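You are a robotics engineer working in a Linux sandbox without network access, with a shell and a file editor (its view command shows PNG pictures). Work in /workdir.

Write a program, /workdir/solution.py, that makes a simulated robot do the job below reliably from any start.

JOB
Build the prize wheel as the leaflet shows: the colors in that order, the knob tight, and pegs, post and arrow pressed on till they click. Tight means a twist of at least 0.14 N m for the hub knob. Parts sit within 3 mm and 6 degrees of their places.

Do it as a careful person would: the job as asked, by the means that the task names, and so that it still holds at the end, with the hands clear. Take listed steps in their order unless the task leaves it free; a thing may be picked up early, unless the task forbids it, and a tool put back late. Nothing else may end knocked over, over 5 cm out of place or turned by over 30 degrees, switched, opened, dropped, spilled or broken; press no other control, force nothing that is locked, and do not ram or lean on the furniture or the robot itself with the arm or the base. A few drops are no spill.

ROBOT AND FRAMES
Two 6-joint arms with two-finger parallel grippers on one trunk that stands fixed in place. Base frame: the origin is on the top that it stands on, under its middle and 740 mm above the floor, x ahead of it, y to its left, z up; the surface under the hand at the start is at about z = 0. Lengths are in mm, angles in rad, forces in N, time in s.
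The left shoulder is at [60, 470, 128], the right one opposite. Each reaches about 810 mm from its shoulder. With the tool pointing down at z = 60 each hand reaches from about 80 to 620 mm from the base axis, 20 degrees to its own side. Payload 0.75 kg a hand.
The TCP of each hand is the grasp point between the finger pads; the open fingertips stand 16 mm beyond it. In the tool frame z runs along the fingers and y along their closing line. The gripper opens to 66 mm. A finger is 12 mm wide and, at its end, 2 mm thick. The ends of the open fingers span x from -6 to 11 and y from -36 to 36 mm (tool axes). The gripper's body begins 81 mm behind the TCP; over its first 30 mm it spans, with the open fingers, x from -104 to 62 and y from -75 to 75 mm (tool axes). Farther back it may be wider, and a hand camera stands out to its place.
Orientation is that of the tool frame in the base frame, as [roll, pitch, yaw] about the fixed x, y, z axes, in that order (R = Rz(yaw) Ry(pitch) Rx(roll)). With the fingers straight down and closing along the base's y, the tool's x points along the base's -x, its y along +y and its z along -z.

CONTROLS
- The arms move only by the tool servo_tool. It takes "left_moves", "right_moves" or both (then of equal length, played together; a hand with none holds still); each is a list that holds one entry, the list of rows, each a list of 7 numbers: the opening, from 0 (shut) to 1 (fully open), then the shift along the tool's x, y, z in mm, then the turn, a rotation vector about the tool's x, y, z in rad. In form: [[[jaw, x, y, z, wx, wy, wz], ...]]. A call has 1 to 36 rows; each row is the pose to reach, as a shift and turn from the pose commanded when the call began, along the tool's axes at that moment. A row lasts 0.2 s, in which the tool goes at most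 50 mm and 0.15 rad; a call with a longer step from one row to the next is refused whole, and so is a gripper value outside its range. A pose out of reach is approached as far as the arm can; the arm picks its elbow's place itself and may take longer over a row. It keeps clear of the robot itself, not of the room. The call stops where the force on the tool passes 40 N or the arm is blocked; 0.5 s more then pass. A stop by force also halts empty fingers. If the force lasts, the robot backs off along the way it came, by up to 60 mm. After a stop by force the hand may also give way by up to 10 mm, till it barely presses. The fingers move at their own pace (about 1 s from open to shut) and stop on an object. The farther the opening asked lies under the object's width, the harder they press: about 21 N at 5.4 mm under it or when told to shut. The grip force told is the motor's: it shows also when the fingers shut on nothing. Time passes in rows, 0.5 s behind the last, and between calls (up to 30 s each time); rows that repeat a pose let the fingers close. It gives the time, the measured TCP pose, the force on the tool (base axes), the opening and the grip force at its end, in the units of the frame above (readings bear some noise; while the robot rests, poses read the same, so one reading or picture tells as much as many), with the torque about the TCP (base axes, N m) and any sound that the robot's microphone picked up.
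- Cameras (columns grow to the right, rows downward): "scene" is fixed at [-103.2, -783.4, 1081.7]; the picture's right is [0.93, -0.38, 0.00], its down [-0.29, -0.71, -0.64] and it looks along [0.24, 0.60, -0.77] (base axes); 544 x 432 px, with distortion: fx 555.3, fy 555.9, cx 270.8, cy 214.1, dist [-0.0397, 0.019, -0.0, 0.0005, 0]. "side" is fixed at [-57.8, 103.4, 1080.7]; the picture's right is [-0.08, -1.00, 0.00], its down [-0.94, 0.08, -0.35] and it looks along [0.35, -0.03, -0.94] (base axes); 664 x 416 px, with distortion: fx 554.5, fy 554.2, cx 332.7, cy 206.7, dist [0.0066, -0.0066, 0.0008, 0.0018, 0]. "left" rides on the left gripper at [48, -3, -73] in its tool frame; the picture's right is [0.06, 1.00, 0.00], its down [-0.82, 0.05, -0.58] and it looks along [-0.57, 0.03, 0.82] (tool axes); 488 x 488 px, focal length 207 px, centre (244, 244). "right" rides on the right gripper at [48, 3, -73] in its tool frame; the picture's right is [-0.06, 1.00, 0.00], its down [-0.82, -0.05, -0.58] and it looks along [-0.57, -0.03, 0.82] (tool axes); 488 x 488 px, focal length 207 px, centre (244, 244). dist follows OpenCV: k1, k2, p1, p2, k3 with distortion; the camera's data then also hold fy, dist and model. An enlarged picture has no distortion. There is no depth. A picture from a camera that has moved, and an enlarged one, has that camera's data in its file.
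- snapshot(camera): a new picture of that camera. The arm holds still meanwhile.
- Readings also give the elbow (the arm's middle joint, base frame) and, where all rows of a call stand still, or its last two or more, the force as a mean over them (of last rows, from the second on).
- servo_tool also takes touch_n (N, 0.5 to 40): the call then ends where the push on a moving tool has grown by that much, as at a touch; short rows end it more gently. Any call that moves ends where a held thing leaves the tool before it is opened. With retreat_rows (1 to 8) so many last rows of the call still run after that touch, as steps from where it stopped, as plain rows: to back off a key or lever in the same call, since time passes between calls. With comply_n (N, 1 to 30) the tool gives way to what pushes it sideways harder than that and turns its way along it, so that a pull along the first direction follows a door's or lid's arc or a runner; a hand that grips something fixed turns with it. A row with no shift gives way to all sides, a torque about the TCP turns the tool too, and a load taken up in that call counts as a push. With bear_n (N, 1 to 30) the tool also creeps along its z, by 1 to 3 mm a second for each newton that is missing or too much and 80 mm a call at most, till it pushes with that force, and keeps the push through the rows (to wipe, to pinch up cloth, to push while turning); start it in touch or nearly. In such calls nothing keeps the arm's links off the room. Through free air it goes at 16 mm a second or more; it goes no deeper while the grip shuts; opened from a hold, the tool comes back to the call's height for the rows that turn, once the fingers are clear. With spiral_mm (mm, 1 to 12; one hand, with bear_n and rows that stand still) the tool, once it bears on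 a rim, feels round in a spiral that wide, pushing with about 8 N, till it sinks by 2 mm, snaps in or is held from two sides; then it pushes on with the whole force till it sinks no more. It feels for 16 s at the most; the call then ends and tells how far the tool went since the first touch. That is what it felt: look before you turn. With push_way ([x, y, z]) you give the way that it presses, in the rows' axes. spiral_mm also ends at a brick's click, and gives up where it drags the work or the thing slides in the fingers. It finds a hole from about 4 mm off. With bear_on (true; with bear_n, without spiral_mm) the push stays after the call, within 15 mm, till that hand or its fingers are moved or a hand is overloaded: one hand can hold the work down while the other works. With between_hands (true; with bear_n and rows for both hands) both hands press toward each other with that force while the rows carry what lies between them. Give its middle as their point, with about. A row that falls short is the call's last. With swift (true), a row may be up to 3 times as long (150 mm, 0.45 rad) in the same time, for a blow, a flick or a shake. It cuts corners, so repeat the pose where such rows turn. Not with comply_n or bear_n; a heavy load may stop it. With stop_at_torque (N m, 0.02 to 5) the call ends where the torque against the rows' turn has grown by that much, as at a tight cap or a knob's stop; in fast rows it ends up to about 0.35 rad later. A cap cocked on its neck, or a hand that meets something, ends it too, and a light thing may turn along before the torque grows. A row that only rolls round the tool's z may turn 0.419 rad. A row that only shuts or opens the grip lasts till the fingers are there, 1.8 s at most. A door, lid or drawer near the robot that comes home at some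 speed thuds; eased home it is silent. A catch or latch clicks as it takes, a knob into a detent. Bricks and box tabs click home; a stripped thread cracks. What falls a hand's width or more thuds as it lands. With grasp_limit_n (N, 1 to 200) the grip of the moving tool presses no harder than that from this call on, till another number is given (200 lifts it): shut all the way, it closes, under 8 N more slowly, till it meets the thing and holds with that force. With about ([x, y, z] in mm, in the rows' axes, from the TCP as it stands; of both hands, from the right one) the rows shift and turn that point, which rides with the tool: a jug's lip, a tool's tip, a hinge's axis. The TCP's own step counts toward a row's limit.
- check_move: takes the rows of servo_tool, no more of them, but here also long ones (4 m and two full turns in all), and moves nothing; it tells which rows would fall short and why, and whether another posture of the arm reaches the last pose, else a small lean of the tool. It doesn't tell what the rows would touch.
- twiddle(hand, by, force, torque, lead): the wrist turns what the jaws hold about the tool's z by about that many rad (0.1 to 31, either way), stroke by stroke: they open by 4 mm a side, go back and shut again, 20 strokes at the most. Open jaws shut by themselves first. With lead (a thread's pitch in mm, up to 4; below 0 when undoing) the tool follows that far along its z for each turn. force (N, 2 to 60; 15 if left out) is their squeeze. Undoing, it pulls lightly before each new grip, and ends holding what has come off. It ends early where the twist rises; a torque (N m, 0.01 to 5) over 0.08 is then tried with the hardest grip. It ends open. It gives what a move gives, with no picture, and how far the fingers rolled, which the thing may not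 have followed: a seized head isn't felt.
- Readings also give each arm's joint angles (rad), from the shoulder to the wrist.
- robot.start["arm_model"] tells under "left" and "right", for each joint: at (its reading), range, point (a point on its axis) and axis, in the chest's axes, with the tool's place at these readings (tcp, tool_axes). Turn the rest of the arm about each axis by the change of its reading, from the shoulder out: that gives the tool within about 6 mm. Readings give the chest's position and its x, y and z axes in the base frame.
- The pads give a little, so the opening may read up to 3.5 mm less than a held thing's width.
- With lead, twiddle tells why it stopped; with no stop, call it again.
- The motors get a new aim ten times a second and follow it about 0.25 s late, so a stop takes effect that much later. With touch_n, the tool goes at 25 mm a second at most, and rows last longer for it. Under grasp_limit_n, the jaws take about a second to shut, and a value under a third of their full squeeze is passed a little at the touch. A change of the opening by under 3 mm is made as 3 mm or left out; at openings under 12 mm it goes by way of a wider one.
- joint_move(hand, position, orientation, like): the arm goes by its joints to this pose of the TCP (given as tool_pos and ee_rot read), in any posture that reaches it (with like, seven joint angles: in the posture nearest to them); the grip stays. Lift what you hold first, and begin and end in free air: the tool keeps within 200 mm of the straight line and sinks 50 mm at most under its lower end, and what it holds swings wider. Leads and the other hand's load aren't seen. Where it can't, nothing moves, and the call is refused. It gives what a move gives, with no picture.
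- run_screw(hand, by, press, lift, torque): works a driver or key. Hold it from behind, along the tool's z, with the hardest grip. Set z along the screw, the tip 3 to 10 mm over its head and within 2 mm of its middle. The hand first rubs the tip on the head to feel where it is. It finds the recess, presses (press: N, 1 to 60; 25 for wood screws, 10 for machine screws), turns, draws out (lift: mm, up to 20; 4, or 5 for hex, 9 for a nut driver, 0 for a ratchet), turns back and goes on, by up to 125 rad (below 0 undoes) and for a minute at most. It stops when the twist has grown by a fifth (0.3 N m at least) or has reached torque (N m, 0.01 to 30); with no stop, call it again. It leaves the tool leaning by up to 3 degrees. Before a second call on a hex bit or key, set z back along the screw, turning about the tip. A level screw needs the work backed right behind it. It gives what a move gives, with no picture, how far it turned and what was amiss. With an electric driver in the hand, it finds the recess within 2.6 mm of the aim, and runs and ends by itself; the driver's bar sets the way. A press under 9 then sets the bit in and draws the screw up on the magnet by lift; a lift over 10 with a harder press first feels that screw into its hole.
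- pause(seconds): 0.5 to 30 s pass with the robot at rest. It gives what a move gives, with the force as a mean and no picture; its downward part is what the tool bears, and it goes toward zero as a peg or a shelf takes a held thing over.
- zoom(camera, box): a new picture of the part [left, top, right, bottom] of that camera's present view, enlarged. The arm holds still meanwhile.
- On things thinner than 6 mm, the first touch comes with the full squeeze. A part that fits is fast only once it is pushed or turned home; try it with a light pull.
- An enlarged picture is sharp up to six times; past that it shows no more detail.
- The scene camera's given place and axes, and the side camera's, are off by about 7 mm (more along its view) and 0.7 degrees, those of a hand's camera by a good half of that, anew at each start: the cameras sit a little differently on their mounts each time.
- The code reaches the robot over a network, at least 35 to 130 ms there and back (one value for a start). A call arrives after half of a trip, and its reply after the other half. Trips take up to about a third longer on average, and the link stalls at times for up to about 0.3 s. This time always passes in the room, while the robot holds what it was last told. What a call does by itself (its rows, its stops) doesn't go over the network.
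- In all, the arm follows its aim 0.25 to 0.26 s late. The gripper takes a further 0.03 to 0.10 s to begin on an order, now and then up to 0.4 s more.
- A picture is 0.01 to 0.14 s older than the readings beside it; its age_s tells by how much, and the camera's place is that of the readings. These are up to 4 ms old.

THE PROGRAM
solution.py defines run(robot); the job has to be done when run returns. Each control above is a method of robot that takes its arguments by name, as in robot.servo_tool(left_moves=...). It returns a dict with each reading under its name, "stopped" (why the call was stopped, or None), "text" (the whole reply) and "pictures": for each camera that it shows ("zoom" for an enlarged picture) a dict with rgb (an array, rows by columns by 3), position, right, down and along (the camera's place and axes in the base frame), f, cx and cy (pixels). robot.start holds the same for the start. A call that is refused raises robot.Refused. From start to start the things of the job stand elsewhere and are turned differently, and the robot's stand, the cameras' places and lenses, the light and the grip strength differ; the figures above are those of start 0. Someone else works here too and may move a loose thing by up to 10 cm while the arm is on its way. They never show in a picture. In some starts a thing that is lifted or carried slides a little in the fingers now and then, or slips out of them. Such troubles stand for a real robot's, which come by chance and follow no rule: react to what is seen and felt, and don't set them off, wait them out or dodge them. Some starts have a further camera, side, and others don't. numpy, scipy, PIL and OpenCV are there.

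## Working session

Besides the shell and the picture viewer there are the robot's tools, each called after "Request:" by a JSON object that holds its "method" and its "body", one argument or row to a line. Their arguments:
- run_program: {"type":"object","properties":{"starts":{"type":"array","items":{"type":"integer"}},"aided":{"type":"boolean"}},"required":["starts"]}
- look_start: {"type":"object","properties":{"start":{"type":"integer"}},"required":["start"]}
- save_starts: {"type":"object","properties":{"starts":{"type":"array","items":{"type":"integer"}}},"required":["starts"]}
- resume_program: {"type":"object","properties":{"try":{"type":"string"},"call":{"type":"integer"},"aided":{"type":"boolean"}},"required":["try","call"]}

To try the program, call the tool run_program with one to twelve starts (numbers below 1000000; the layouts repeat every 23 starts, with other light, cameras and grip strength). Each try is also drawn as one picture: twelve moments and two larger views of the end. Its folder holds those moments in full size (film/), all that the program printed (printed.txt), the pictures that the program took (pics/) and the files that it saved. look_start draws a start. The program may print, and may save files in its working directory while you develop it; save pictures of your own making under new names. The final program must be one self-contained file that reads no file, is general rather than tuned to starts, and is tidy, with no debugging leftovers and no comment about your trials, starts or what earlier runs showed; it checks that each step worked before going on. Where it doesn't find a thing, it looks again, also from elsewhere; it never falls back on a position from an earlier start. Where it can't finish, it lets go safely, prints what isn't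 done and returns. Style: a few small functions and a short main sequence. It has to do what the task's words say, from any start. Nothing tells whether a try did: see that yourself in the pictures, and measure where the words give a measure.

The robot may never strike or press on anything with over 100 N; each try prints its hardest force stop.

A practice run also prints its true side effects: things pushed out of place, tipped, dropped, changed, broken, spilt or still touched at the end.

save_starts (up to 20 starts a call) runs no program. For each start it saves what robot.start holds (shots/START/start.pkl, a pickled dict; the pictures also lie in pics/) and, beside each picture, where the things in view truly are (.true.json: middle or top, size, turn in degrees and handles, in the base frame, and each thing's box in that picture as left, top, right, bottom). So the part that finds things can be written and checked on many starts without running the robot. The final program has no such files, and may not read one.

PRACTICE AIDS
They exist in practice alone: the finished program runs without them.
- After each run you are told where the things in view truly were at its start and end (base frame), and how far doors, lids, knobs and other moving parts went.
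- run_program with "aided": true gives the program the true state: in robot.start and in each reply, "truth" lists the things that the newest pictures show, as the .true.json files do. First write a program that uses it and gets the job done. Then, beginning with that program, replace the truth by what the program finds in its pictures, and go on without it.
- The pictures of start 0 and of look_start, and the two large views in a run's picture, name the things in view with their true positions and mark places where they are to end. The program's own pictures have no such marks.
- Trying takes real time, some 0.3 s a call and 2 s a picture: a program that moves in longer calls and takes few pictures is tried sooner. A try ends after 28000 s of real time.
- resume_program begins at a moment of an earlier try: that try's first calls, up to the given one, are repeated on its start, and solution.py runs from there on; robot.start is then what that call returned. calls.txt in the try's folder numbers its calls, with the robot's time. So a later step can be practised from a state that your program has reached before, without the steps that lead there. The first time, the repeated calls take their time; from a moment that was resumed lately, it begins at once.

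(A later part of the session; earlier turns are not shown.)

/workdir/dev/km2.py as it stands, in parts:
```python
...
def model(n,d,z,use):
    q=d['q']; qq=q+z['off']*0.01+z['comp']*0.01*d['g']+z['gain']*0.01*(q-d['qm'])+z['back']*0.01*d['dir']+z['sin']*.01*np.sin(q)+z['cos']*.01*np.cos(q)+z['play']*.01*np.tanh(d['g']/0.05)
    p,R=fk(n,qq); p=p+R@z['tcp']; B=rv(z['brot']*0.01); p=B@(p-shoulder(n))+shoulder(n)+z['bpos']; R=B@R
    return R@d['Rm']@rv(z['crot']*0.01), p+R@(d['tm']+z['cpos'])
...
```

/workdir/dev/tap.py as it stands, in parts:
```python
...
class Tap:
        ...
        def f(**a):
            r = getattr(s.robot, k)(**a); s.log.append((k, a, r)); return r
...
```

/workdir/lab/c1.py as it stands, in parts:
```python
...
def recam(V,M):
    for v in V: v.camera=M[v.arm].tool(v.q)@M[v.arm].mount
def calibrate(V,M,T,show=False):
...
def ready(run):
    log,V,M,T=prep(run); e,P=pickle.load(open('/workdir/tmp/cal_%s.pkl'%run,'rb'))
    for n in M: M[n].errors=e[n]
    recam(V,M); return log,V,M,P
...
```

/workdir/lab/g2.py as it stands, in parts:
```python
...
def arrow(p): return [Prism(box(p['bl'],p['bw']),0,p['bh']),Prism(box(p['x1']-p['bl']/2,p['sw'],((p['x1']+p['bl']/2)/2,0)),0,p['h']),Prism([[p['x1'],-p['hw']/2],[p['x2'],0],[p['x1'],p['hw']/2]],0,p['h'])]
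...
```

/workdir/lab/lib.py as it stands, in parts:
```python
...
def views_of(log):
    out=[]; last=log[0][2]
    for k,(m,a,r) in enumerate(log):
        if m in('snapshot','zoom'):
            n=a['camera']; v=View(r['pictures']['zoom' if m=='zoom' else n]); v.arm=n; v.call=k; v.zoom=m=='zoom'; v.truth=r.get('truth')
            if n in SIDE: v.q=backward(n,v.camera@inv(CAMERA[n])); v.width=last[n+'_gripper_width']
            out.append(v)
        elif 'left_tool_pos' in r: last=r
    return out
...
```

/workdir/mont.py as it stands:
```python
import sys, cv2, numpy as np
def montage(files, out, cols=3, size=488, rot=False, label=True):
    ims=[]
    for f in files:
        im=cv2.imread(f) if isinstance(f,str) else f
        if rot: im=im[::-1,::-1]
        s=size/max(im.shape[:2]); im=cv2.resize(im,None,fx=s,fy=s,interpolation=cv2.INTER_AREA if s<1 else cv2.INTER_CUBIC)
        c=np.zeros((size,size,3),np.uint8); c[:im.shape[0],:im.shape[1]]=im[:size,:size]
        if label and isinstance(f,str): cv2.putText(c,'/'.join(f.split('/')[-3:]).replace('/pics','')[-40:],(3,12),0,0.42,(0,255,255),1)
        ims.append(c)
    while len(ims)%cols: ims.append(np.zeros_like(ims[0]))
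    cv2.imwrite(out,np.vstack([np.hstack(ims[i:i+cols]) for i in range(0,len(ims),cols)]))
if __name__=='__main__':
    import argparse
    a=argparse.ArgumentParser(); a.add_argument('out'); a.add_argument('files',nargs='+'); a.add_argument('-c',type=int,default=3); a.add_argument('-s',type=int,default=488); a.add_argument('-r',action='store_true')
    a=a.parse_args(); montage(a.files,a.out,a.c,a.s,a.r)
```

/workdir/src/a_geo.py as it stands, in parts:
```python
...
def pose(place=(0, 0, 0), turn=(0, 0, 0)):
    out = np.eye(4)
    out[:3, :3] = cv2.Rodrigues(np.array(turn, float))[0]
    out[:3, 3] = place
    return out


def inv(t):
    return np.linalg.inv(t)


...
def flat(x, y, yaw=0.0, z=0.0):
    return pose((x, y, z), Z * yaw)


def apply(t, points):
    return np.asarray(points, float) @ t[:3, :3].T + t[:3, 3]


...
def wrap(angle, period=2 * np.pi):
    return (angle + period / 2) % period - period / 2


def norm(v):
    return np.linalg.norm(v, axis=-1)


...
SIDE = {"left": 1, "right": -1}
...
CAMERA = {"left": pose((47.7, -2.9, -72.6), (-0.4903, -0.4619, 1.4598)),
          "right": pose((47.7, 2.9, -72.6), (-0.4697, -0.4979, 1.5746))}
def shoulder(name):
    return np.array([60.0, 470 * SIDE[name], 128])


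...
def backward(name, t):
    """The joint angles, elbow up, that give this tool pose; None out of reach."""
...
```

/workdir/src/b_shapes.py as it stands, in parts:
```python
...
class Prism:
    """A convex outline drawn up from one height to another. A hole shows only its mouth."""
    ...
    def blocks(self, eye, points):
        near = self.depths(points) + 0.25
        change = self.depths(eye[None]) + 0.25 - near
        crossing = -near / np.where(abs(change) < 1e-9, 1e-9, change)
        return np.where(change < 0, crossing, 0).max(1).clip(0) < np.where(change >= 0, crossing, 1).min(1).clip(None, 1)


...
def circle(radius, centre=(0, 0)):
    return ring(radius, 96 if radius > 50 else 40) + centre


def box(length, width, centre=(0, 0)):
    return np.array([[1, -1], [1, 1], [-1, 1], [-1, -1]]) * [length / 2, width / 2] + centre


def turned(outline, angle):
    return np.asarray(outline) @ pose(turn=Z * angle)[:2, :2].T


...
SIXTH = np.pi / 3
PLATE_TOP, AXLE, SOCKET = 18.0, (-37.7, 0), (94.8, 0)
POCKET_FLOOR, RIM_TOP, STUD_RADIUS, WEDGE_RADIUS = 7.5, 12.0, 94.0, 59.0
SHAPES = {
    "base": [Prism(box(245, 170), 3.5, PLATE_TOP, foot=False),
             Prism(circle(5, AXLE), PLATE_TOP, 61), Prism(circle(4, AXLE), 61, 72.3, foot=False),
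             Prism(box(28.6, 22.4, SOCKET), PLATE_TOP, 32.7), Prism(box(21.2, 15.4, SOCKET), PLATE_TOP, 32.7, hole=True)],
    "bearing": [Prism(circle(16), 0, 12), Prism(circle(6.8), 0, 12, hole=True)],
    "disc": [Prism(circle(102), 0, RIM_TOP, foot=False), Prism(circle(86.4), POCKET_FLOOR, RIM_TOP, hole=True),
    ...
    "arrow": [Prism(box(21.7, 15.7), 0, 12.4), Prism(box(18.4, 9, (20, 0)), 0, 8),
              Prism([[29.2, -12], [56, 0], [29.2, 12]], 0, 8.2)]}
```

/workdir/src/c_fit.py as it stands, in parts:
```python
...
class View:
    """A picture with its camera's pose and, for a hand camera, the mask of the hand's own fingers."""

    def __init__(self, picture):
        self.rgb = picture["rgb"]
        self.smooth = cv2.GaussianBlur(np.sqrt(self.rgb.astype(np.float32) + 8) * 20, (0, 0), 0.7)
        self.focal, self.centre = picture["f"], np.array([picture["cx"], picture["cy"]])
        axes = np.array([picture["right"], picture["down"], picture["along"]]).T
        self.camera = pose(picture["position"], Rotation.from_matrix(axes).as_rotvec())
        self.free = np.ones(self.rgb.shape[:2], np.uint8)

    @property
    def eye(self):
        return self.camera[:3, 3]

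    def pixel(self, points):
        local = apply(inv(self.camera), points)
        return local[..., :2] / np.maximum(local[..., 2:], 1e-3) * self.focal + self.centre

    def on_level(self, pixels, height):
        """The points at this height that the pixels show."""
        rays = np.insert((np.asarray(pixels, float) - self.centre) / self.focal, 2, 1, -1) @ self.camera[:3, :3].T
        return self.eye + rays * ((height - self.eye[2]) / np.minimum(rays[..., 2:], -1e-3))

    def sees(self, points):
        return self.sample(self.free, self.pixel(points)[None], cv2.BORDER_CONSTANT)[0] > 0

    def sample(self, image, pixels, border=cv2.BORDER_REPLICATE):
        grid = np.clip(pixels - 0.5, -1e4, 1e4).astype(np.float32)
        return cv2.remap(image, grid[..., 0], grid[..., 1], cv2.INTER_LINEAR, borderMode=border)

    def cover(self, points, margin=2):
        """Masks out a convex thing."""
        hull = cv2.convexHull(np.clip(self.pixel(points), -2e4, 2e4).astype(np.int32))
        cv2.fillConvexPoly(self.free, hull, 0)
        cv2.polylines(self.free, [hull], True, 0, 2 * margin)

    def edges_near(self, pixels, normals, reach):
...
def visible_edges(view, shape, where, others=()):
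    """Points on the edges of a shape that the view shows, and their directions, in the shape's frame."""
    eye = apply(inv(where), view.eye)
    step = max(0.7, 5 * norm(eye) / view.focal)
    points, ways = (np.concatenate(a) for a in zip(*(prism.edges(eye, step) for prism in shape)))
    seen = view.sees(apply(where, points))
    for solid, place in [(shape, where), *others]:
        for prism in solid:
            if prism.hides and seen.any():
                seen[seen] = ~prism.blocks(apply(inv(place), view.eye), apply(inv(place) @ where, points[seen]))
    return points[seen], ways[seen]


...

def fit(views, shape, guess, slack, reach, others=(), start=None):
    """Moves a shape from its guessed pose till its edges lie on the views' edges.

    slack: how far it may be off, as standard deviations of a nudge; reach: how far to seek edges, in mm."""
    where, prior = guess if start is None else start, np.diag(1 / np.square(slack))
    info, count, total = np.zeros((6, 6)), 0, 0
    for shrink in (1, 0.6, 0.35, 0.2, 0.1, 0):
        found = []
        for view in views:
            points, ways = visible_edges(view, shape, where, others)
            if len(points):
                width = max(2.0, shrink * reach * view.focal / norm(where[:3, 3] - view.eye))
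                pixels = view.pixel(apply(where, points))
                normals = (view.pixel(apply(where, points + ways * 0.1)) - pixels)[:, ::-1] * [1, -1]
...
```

View /workdir/tmp/a.png

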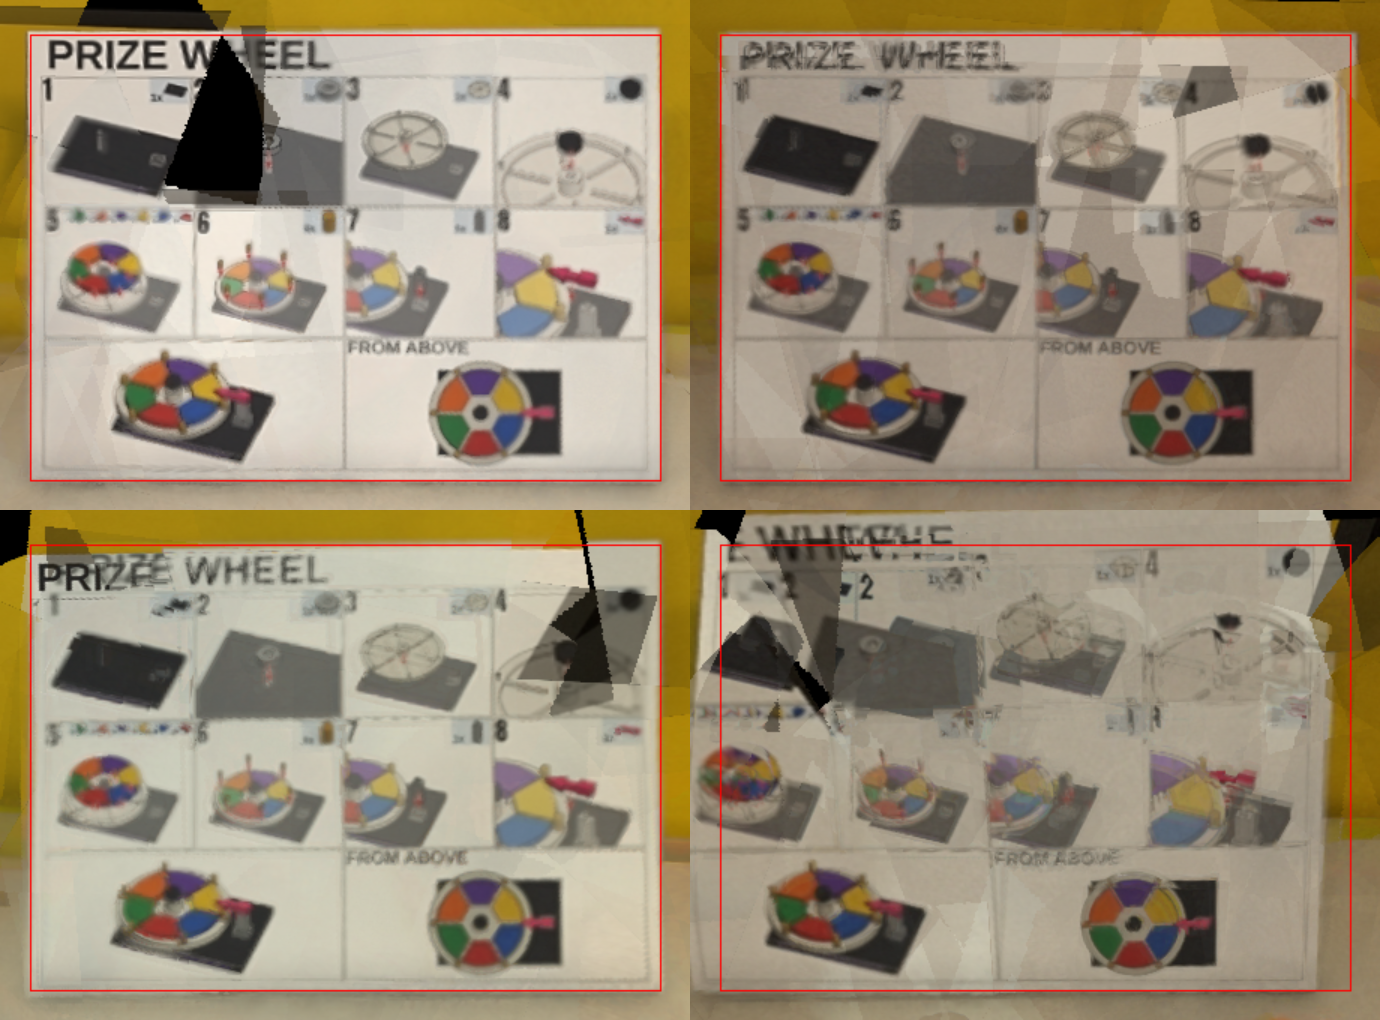

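```bash
cd /workdir
python3 - <<'E'
p='/workdir/src/c_fit.py'; s=open(p).read()
s=s.replace('''def fit(views, shape, guess, slack, reach, others=(), start=None):
    """Moves a shape from its guessed pose till its edges lie on the views' edges.

    slack: how far it may be off, as standard deviations of a nudge; reach: how far to seek edges, in mm."""
    where, prior = guess if start is None else start, np.diag(1 / np.square(slack))
''','''def fit(views, shape, guess, slack, reach, others=(), pivot=None):
    """Moves a shape from its guessed pose till its edges lie on the views' edges.

    slack: how far it may be off, as standard deviations of a nudge (or of a step along and about the pivot's axes);
    reach: how far to seek edges, in mm."""
    where, lever = guess, np.eye(6)
    if pivot is not None:
        lever[:3, 3:] = np.cross(np.eye(3), pivot[:3, 3] - guess[:3, 3]).T
        lever = np.kron(np.eye(2), pivot[:3, :3].T) @ lever
    prior = lever.T @ np.diag(1 / np.square(slack)) @ lever
''')
s=s.replace('''    seen = view.sees(apply(where, points))
    for solid, place in [(shape, where), *others]:
        for prism in solid:
            if prism.hides and seen.any():
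                seen[seen] = ~prism.blocks(apply(inv(place), view.eye), apply(inv(place) @ where, points[seen]))
''','''    seen = view.sees(apply(where, points))
    for solid, place in [(shape, where), *others]:
        back = inv(place)
        for prism in solid:
            if prism.hides and seen.any():
                seen[seen] = ~prism.blocks(apply(back, view.eye), apply(back @ where, points[seen]))
''')
s=s.replace('''    def cover(self, points, margin=2):
        """Masks out a convex thing."""
        hull = cv2.convexHull(np.clip(self.pixel(points), -2e4, 2e4).astype(np.int32))
        cv2.fillConvexPoly(self.free, hull, 0)
        cv2.polylines(self.free, [hull], True, 0, 2 * margin)
''','''    def cover(self, mask, points, margin):
        """Takes a convex thing out of a mask, with a margin in pixels."""
        points = points[apply(inv(self.camera), points)[:, 2] > 2]
        if len(points) > 2:
            hull = cv2.convexHull(np.clip(self.pixel(points), -2e4, 2e4).astype(np.int32))
            cv2.fillConvexPoly(mask, hull, 0)
            cv2.polylines(mask, [hull], True, 0, 2 * margin)

    def place(self, model, margin=2):
        """Sets the camera's pose by an arm's model and masks the fingers."""
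        tool = model.tool(self.q)
        self.camera = tool @ model.mount
        self.free[:] = 1
        for piece in finger_pieces(self.width):
            self.cover(self.free, apply(tool, piece), int(margin * self.focal / 207 + 0.5))

    def colours(self, points):
        """The colours at those of the points that are in view."""
        return self.sample(self.rgb, self.pixel(points)[None])[0][self.sees(points)]
''')
s=s.replace('''    """A picture with its camera's pose and, for a hand camera, the mask of the hand's own fingers."""

    def __init__(self, picture):''','''    """A hand camera's picture, with the camera's pose and the mask of the hand's own fingers."""

    def __init__(self, picture, arm, width):''')
s=s.replace('''        self.free = np.ones(self.rgb.shape[:2], np.uint8)
''','''        self.arm, self.width, self.q = arm, width, backward(arm, self.camera @ inv(CAMERA[arm]))
        self.free = np.ones(self.rgb.shape[:2], np.uint8)
''')
open(p,'w').write(s)
p='/workdir/src/b_shapes.py'; s=open(p).read()
s=s.replace('''              Prism([[29.2, -12], [56, 0], [29.2, 12]], 0, 8.2)]}
''','''              Prism([[29.2, -12], [56, 0], [29.2, 12]], 0, 8.2)],
    "leaflet": [Prism(box(301, 424, (150.5, 0)), -3, 0, foot=False), Prism(circle(35, (48, -90)), 0, 0, hole=True)]}
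LYING = pose((-11, 0, 6.5), Y * np.pi / 2)
LEANING = pose((0, 0, 4.5), -Y * np.pi / 3)
FINGER = [(16, -1.4, 8.3, 0, 2), (-38, -27, 22, 4.5, 23), (-51, -33, 31, 5.5, 27), (-62, -25, 24, 6, 27), (-81, -25, 24, 6, 30)]


def finger_pieces(width):
    """Convex pieces of both fingers in the tool frame. FINGER lists sections: z, x from and to, y from and to."""
    return [np.array([(x, side * (width / 2 + y), z) for z, *spans in sections for x in spans[:2] for y in spans[2:]])
            for side in (1, -1) for sections in zip(FINGER, FINGER[1:])]
''')
open(p,'w').write(s)
E
cat > src/f_find.py <<'E'


# ---------------------------------------------------------------- finding things on the table

HUES = {"red": 357, "orange": 22, "yellow": 47, "green": 138, "blue": 218, "purple": 268}
PINK, BRASS = 338, 40
TABLE = np.array([[-70.0, -650], [720, 650]])
FIXTURES = [([Prism(circle(54), 0, 70), Prism(circle(36), 70, 150), Prism(circle(22), 150, 900)], np.eye(4)),
            *(([Prism(circle(104), 0, 30), Prism(circle(80), 30, 150)], flat(*shoulder(name)[:2])) for name in SIDE)]
# how a kind lies on the table, the height of its outline, the period of its turn, the step in which to try it
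OUTLINES = {"base": (np.eye(4), PLATE_TOP, 2 * np.pi, 0.07), "disc": (np.eye(4), RIM_TOP, SIXTH, 0.07),
            "wedge": (np.eye(4), 14, 2 * np.pi, 0.15), "arrow": (np.eye(4), 9, 2 * np.pi, 0.15),
            "knob": (np.eye(4), 20, 1, 1), "bearing": (np.eye(4), 12, 1, 1),
            "peg": (LYING, 6.5, np.pi, 0.27), "post": (np.eye(4), 54.5, np.pi, 0.27)}


class Thing:
    def __init__(self, kind, where, colour=None):
        self.kind, self.pose, self.colour, self.shape = kind, where, colour, SHAPES[kind]
        self.seat = None

    def __str__(self):
        return f"{self.colour} {self.kind}" if self.colour else self.kind

    @property
    def solid(self):
        return self.shape, self.pose

    @property
    def middle(self):
        return apply(self.pose, self.shape[0].points.mean(0))


def hue_gap(hue, other):
    return abs(wrap(hue - other, 360))


def tint(views, thing):
    """The hue, saturation and brightness of a thing, as medians over the views."""
    prism = thing.shape[0]
    points = prism.points if thing.kind == "peg" else prism.points[len(prism.corners):]
    points = apply(thing.pose, np.concatenate([points.mean(0) + (points - points.mean(0)) * k for k in (0.6, 0.75)]))
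    colours = np.concatenate([view.colours(points) for view in views] + [np.zeros((1, 3))])
    return cv2.cvtColor(np.median(colours, 0).astype(np.float32)[None, None] / 255, cv2.COLOR_RGB2HSV)[0, 0]


def looks_right(views, thing):
    hue, saturation, value = tint(views, thing)
    if thing.kind == "wedge":
        found = min(HUES, key=lambda colour: hue_gap(hue, HUES[colour]))
        thing.colour = thing.colour or found
        return found == thing.colour and saturation > (0.5 if found in ("orange", "yellow") else 0.2)
    return {"arrow": hue_gap(hue, PINK) < 16 and saturation > 0.35, "peg": hue_gap(hue, BRASS) < 14 and saturation > 0.62,
            "knob": value < 0.45 and saturation < 0.5, "base": value < 0.6 and saturation < 0.4}.get(thing.kind, saturation < 0.55)


def near(views, point, most=4):
    """The closest views that show a point."""
    shown = [view for view in views if view.sees(point[None])[0] and norm(point - view.eye) < 2.2 * view.eye[2] + 60]
    return sorted(shown, key=lambda view: norm(point - view.eye) / view.focal)[:most]


def edge_map(views, solids, grid, cell):
    """The views' edges on a level grid, outside the known solids: strength and doubled direction, as a complex number."""
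    total, cover = np.zeros(grid.shape[:2], np.complex64), np.zeros(grid.shape[:2], np.float32)
    for view in views:
        mask = view.free.copy()
        for shape, where in solids:
            for prism in shape:
                view.cover(mask, apply(where, prism.points), 2)
        pixels, distance = view.pixel(grid), norm(grid - view.eye)
        seen = cv2.erode(view.sample(mask, pixels, cv2.BORDER_CONSTANT), np.ones((3, 3))) * (distance < 2.2 * view.eye[2] + 60)
        level = cv2.GaussianBlur(view.sample(view.smooth, pixels), (0, 0), 0.7)
        tensor = ((cv2.Sobel(level, -1, 0, 1) + 1j * cv2.Sobel(level, -1, 1, 0)) ** 2).sum(2) / 64
        floor = (7 * np.minimum(cell * view.focal / distance, 1.5)) ** 2
        weight = seen * (300 / distance) ** 3
        total += tensor / (abs(tensor) + floor) * weight
        cover += weight
    return total / (cover + 0.05)


def likely_places(views, kind, solids, area, count, cell):
    """The poses in an area where the outline of a kind matches the views' edges best."""
    rest, height, period, step = OUTLINES[kind]
    grid = np.stack([*np.meshgrid(*(np.arange(a, b, cell) for a, b in area.T), indexing="ij")], -1)
    grid = np.insert(grid, 2, height, -1).astype(np.float32)
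    edges = edge_map(views, solids, grid, cell)
    parts = [cv2.GaussianBlur(np.ascontiguousarray(part), (0, 0), 0.8) for part in (edges.real, edges.imag)]
    points, ways = (np.concatenate(a) for a in zip(*(p.edges(apply(inv(rest), Z * 3000), cell / 2) for p in SHAPES[kind])))
    points, ways = apply(rest, points), ways @ rest[:3, :3].T
    keep = (abs(points[:, 2] - height) < 5) & (norm(ways[:, :2]) > 0.3)
    points, ways, half = points[keep, :2], ways[keep, :2], int(norm(points[:, :2]).max() / cell) + 2
    yaws, scores = np.arange(0, period, step), []
    for yaw in yaws:
        kernel = np.zeros((2 * half + 1,) * 2, np.complex64)
        across = turned(ways, yaw + np.pi / 2) @ [1, 1j]
        np.add.at(kernel, tuple((turned(points, yaw) / cell + half).round().astype(int).T), (across / abs(across)) ** 2)
        scores.append(sum(cv2.filter2D(part, -1, np.ascontiguousarray(k), borderType=cv2.BORDER_CONSTANT)
                          for part, k in zip(parts, (kernel.real, kernel.imag))).astype(np.float16))
    best, which = np.max(scores, 0).astype(np.float32), np.argmax(scores, 0)
    peaks = np.argwhere((best == ndimage.maximum_filter(best, int(14 / cell) | 1)) & (best > 0.12 * len(points)))
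    peaks = sorted(map(tuple, peaks), key=lambda peak: -best[peak])[:count]
    return [flat(*grid[peak][:2], yaws[which[peak]]) @ rest for peak in peaks]


def settle_on_table(views, kind, guess, solids, slack=(3, 3, 0.3, 0.002, 0.002, 0.15), reach=3):
    """The best fit of a kind near a guess; a peg or a base is also tried the other way round."""
    middle = apply(guess, (0, 0, 11 * (kind == "peg")))
    ways = [guess] + [pose(middle, Z * np.pi) @ pose(-middle) @ guess] * (kind in ("peg", "base"))
    solids = [solid for solid in solids if norm(solid[1][:2, 3] - middle[:2]) < 260]
    return max((fit(views, SHAPES[kind], way, slack, reach, solids) for way in ways), key=lambda found: found.count)


def search(views, kind, solids, count=1, area=TABLE, colours=HUES):
    """Up to count things of a kind that the views show apart from the known solids, the surest first."""
    found = []
    for guess in likely_places(views, kind, solids, area, 2 * count + 6, 3.0 if kind in ("base", "disc") else 1.5):
        thing = Thing(kind, guess)
        close = near(views, thing.middle)
        if close and looks_right(close, thing) and thing.colour in (None, *colours):
            result = settle_on_table(close, kind, guess, solids)
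            thing.pose, thing.share = result.pose, result.share
            if result.share > 0.6 and result.count >= 12:
                found.append(thing)
    kept = []
    for thing in sorted(found, key=lambda thing: -thing.share):
        if all(norm(thing.middle - other.middle) > 12 and (not thing.colour or thing.colour != other.colour) for other in kept):
            kept.append(thing)
    return kept[:count]


def colour_wheels(view):
    """Rings of six patches of the wedges' colours in a picture, each as the patches' pixels by colour."""
    hue, saturation, value = cv2.split(cv2.cvtColor(view.rgb.astype(np.float32) / 255, cv2.COLOR_RGB2HSV))
    nearest = np.argmin([hue_gap(hue, h) for h in HUES.values()], 0)
    patches = []
    for k, colour in enumerate(HUES):
        vivid = (saturation > (0.62 if colour in ("orange", "yellow") else 0.35)) & (value > 0.15) & (view.free > 0)
        mask = cv2.morphologyEx((vivid & (nearest == k)).astype(np.uint8), cv2.MORPH_OPEN, np.ones((3, 3)))
        _, _, stats, centres = cv2.connectedComponentsWithStats(mask)
        patches.append(centres[1:][stats[1:, 4] > 15] + 0.5)
    for seed in patches[3] if all(map(len, patches)) else ():
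        spots = np.tile(seed, (6, 1))
        for _ in range(2):
            spots = np.array([found[norm(found - spots.mean(0)).argmin()] for found in patches])
        order = np.argsort(np.arctan2(*(spots - spots.mean(0)).T[::-1]))
        wheel = spots[order] - spots.mean(0)
        if norm(wheel + np.roll(wheel, 3, 0)).max() < 0.3 * norm(wheel).mean():
            yield {list(HUES)[k]: spots[k] for k in order}


def find_leaflet(views):
    """The leaflet, and the angle of each colour on its wheel "from above", counted from the side of the arrow."""
    centre = np.array([48.0, -90, 0])
    options = []
    for view in views:
        for wheel in colour_wheels(view):
            pixels = np.array(list(wheel.values()))
            spot = view.on_level(pixels.mean(0), apply(LEANING, centre)[2])
            rays = view.on_level(pixels, 0) - view.eye
            for yaw in np.arange(-0.8, 0.81, 0.04):
                sheet = flat(0, 0, yaw) @ LEANING
                sheet[:3, 3] = spot - sheet[:3, :3] @ centre
                hits = view.eye + rays * ((spot - view.eye) @ sheet[:3, 2] / (rays @ sheet[:3, 2]))[:, None]
                spokes = (apply(inv(sheet), hits) - centre) @ [1j, -1, 0]
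                options.append((abs(spokes - 20 * np.exp(1j * (wrap(-np.angle(spokes) + SIXTH / 2, SIXTH) + np.angle(spokes)))).mean(),
                                sheet, dict(zip(wheel, np.angle(spokes)))))
    for miss, sheet, angles in sorted(options, key=lambda option: option[0])[:12:3]:
        result = fit(near(views, apply(sheet, (100, 0, 0)), 8), SHAPES["leaflet"], sheet, (12, 12, 1, 0.003, 0.003, 0.1), 25)
        if miss < 2.5 and result.share > 0.6:
            return Thing("leaflet", result.pose), angles
    return None, None
E
python3 - <<'E'
p='/workdir/lab/lib.py'; s=open(p).read()
s=s.replace("v=View(r['pictures']['zoom' if m=='zoom' else n]); v.arm=n;","v=View(r['pictures']['zoom' if m=='zoom' else n],n,last[n+'_gripper_width']);")
s=s.replace("            if n in SIDE: v.q=backward(n,v.camera@inv(CAMERA[n])); v.width=last[n+'_gripper_width']\n","")
open(p,'w').write(s)
p='/workdir/lab/c1.py'; s=open(p).read()
s=s.replace("v.camera=M[v.arm].tool(v.q)@M[v.arm].mount","v.place(M[v.arm])")
open(p,'w').write(s)
E
cat > lab/d1.py <<'E'
from c1 import *
for run in sys.argv[1:]:
    log,V,M,P=ready(run); V=[v for v in V if not v.zoom][:24]; t=time.time()
    leaf,ang=find_leaflet(V); print(run,leaf and leaf.pose[:3,3],ang and {k:int(np.degrees(a)) for k,a in ang.items()},'%.1f'%(time.time()-t))
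    S=FIXTURES+[leaf.solid]; tr=log[0][2]['truth']
    for kind,n in (('base',1),('disc',1),('wedge',6),('arrow',1),('knob',1),('bearing',1),('peg',6),('post',1)):
        t=time.time(); F=search(V,kind,S,n+1); S=S+[f.solid for f in F[:n]]
        print(' ',kind,'%.1fs'%(time.time()-t),' '.join('%s(%d,%d|%d) %.2f d%d;'%(f.colour or '',*f.middle[:2],np.degrees(np.arctan2(*f.pose[1::-1,2 if kind=='peg' else 0])),f.share,min(norm(f.middle[:2]-x['centre'][:2]) for x in tr)) for f in F))
E
cd lab; time python3 d1.py 009_start1 010_start3 010_start5 010_start7
```

```text
009_start1 [552.45  72.7    6.96] {'blue': -28, 'red': -87, 'green': -149, 'orange': 150, 'purple': 89, 'yellow': 29} 1.9
  base 5.9s (344,30|-91) 0.88 d2; (307,68|178) 0.61 d51;
  disc 3.8s (380,334|22) 0.95 d4;
  wedge 7.0s red(86,-332|-166) 0.97 d19; green(87,-109|83) 0.95 d14; blue(428,-181|-112) 0.92 d20; orange(313,-159|74) 0.90 d12; yellow(346,-361|-79) 0.81 d18; purple(551,-247|-133) 0.74 d20;
  arrow 7.1s (366,493|34) 0.99 d156;
  knob 3.4s (232,368|-2) 0.86 d4;
  bearing 3.6s (59,271|-9) 0.87 d2;
  peg 4.6s (279,197|-9) 0.95 d1; (196,108|171) 0.88 d1; (232,237|59) 0.87 d3; (160,-129|-3) 0.83 d4; (498,27|-62) 0.70 d2;
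  post 3.9s (180,334|105) 0.91 d60;
010_start3 [509.49 -86.17   6.15] {'blue': -34, 'red': -89, 'green': -150, 'orange': 148, 'purple': 89, 'yellow': 28} 1.5
  base 5.4s (362,-26|-90) 0.86 d1;
  disc 2.0s (396,248|32) 0.86 d3;
  wedge 6.2s purple(43,-183|-153) 0.96 d16; blue(430,-260|-98) 0.96 d17; yellow(321,-211|98) 0.90 d14; red(317,-469|96) 0.88 d13; orange(383,-350|78) 0.85 d12; green(145,-344|79) 0.79 d13;
  arrow 7.8s (19,122|64) 0.85 d168;
  knob 4.1s (226,59|0) 0.91 d1; (28,-374|0) 0.79 d116;
  bearing 4.3s (333,405|-2) 0.79 d5;
  peg 5.2s (294,-318|126) 0.94 d3; (96,-36|-82) 0.90 d1; (152,18|126) 0.88 d1; (222,-1|15) 0.88 d0; (122,-89|123) 0.82 d0; (168,-223|-97) 0.81 d2;
  post 4.3s (208,211|72) 0.82 d152;
010_start5 [555.95 -62.56   7.11] {'blue': -31, 'red': -89, 'green': -150, 'orange': 149, 'purple': 88, 'yellow': 29} 1.2
  base 4.1s (320,-61|-87) 0.92 d6; (280,-25|-176) 0.61 d56;
  disc 2.3s (381,234|16) 0.74 d6;
  wedge 6.7s blue(74,-259|169) 0.96 d12; yellow(155,-198|177) 0.90 d12; purple(344,-380|-160) 0.90 d7; orange(273,-436|-17) 0.89 d21; green(339,-250|-178) 0.89 d10;
  arrow 8.3s (170,235|13) 0.61 d75;
  knob 4.0s (78,336|-3) 0.71 d4;
  bearing 4.3s (174,-64|-3) 0.88 d5;
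  peg 5.8s (160,-17|-101) 0.88 d6; (492,-326|90) 0.88 d8; (154,53|2) 0.83 d4; (176,-110|-105) 0.83 d5; (198,165|72) 0.78 d2; (493,-117|25) 0.73 d8;
  post 4.9s 
010_start7 [549.31  28.63   5.77] {'blue': -31, 'red': -89, 'green': -149, 'orange': 150, 'purple': 89, 'yellow': 29} 1.3
  base 5.7s (336,-52|-90) 0.93 d3;
  disc 2.9s (363,255|27) 0.91 d1;
  wedge 7.5s green(203,-232|61) 0.97 d13; red(323,-417|-61) 0.97 d13; blue(470,-270|-103) 0.96 d17; purple(343,-276|-66) 0.95 d14; orange(470,-144|153) 0.93 d17; yellow(269,-486|81) 0.84 d15;
  arrow 7.4s (183,-52|-159) 0.89 d63;
  knob 2.9s (472,48|10) 0.90 d2;
  bearing 3.3s (94,207|-10) 0.89 d2;
  peg 4.1s (112,-350|-85) 0.93 d3; (503,-69|-39) 0.89 d3; (196,-112|-38) 0.89 d5; (398,107|73) 0.88 d2; (144,117|14) 0.85 d2; (457,-35|12) 0.80 d2; (620,649|2) 0.67 d469;
  post 3.4s (194,154|107) 0.91 d60;
real	2m44.028s
user	2m45.786s
sys	0m2.933s
```

```bash
cd /workdir && ls -la . src dev lab tmp runs && cat build.sh
```

```text
.:
total 76
drwxr-xr-x 10 agent agent  4096 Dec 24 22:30 .
drwxr-xr-x 22 root  root   4096 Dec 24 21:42 ..
-rwxr-xr-x  1 agent agent   140 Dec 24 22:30 build.sh
drwxr-xr-x  2 agent agent  4096 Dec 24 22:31 dev
drwxr-xr-x  2 agent agent  4096 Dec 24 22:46 lab
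-rw-r--r--  1 agent agent  1052 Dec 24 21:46 mont.py
drwxr-xr-x  2 agent agent  4096 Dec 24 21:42 pics
drwxr-xr-x 17 agent agent  4096 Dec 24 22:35 runs
drwxr-xr-x 14 agent agent  4096 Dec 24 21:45 shots
-rw-r--r--  1 agent agent 22122 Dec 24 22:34 solution.py
drwxr-xr-x  2 agent agent  4096 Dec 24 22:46 src
drwxr-xr-x  3 agent agent  4096 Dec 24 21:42 start0
drwxr-xr-x  2 agent agent  4096 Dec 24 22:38 tmp

dev:
total 68
drwxr-xr-x  2 agent agent 4096 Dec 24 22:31 .
drwxr-xr-x 10 agent agent 4096 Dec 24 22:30 ..
-rw-r--r--  1 agent agent 1618 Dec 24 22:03 an.py
-rw-r--r--  1 agent agent 4438 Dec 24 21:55 ba.py
-rw-r--r--  1 agent agent 2102 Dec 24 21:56 ba2.py
-rw-r--r--  1 agent agent 3503 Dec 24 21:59 base.py
-rw-r--r--  1 agent agent 1171 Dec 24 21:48 e1.py
-rw-r--r--  1 agent agent 1548 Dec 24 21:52 e2.py
-rw-r--r--  1 agent agent  997 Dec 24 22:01 e3.py
-rw-r--r--  1 agent agent 2049 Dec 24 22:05 e4.py
-rw-r--r--  1 agent agent 2657 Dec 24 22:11 e5.py
-rw-r--r--  1 agent agent 3015 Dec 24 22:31 e9.py
-rw-r--r--  1 agent agent 2520 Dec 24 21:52 edge.py
-rw-r--r--  1 agent agent  649 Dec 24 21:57 km.py
-rw-r--r--  1 agent agent 2596 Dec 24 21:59 km2.py
-rw-r--r--  1 agent agent  539 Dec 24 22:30 tap.py

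lab:
total 76
drwxr-xr-x  2 agent agent 4096 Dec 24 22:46 .
drwxr-xr-x 10 agent agent 4096 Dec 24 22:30 ..
-rw-r--r--  1 agent agent 2237 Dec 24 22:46 c1.py
-rw-r--r--  1 agent agent  750 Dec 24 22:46 d1.py
-rw-r--r--  1 agent agent 1478 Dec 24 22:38 fing.py
-rw-r--r--  1 agent agent 1474 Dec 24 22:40 fing2.py
-rw-r--r--  1 agent agent  854 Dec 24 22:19 g1.py
-rw-r--r--  1 agent agent 8609 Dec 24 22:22 g2.py
-rw-r--r--  1 agent agent  720 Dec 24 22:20 g3.py
-rw-r--r--  1 agent agent  607 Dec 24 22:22 g4.py
-rw-r--r--  1 agent agent 1207 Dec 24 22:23 g5.py
-rw-r--r--  1 agent agent 1623 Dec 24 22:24 g6.py
-rw-r--r--  1 agent agent 1576 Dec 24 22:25 g7.py
-rw-r--r--  1 agent agent 1240 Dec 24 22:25 g8.py
-rw-r--r--  1 agent agent 1723 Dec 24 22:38 lag.py
-rw-r--r--  1 agent agent 1080 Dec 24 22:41 leaf.py
-rw-r--r--  1 agent agent 1437 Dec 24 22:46 lib.py

runs:
total 68
drwxr-xr-x 17 agent agent 4096 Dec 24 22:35 .
drwxr-xr-x 10 agent agent 4096 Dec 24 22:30 ..
drwxr-xr-x  4 agent agent 4096 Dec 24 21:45 002_start0
drwxr-xr-x  4 agent agent 4096 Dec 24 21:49 003_start0
drwxr-xr-x  4 agent agent 4096 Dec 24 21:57 004_start0
drwxr-xr-x  4 agent agent 4096 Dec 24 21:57 004_start4
drwxr-xr-x  4 agent agent 4096 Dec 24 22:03 005_start0
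drwxr-xr-x  4 agent agent 4096 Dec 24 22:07 006_start0
drwxr-xr-x  4 agent agent 4096 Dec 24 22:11 007_start4
drwxr-xr-x  4 agent agent 4096 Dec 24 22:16 008_start4
drwxr-xr-x  4 agent agent 4096 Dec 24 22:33 009_start1
drwxr-xr-x  4 agent agent 4096 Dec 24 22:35 010_start0
drwxr-xr-x  4 agent agent 4096 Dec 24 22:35 010_start2
drwxr-xr-x  4 agent agent 4096 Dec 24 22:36 010_start3
drwxr-xr-x  4 agent agent 4096 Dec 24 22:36 010_start5
drwxr-xr-x  4 agent agent 4096 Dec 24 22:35 010_start6
drwxr-xr-x  4 agent agent 4096 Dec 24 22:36 010_start7

src:
total 48
drwxr-xr-x  2 agent agent 4096 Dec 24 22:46 .
drwxr-xr-x 10 agent agent 4096 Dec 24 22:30 ..
-rw-r--r--  1 agent agent 3060 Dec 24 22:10 a_geo.py
-rw-r--r--  1 agent agent 6095 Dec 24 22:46 b_shapes.py
-rw-r--r--  1 agent agent 7050 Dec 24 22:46 c_fit.py
-rw-r--r--  1 agent agent 3179 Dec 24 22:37 d_model.py
-rw-r--r--  1 agent agent 2904 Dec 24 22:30 e_arm.py
-rw-r--r--  1 agent agent 9735 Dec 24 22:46 f_find.py

tmp:
total 6740
drwxr-xr-x  2 agent agent    4096 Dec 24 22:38 .
drwxr-xr-x 10 agent agent    4096 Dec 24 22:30 ..
-rw-r--r--  1 agent agent 1713980 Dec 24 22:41 a.png
-rw-r--r--  1 agent agent 1062998 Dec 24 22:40 b.png
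-rw-r--r--  1 agent agent 4086001 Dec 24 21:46 c.png
-rw-r--r--  1 agent agent    1901 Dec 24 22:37 cal_009_start1.pkl
-rw-r--r--  1 agent agent    1901 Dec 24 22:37 cal_010_start3.pkl
-rw-r--r--  1 agent agent    1901 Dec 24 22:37 cal_010_start5.pkl
-rw-r--r--  1 agent agent    1901 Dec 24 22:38 cal_010_start7.pkl
-rw-r--r--  1 agent agent    1463 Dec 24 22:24 g.pkl
-rw-r--r--  1 agent agent      14 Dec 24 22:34 opt.py
#!/bin/sh
# usage: build.sh [dev files...]
cat src/*.py "$@" > solution.py && python3 -c "import ast;ast.parse(open('solution.py').read())"
```

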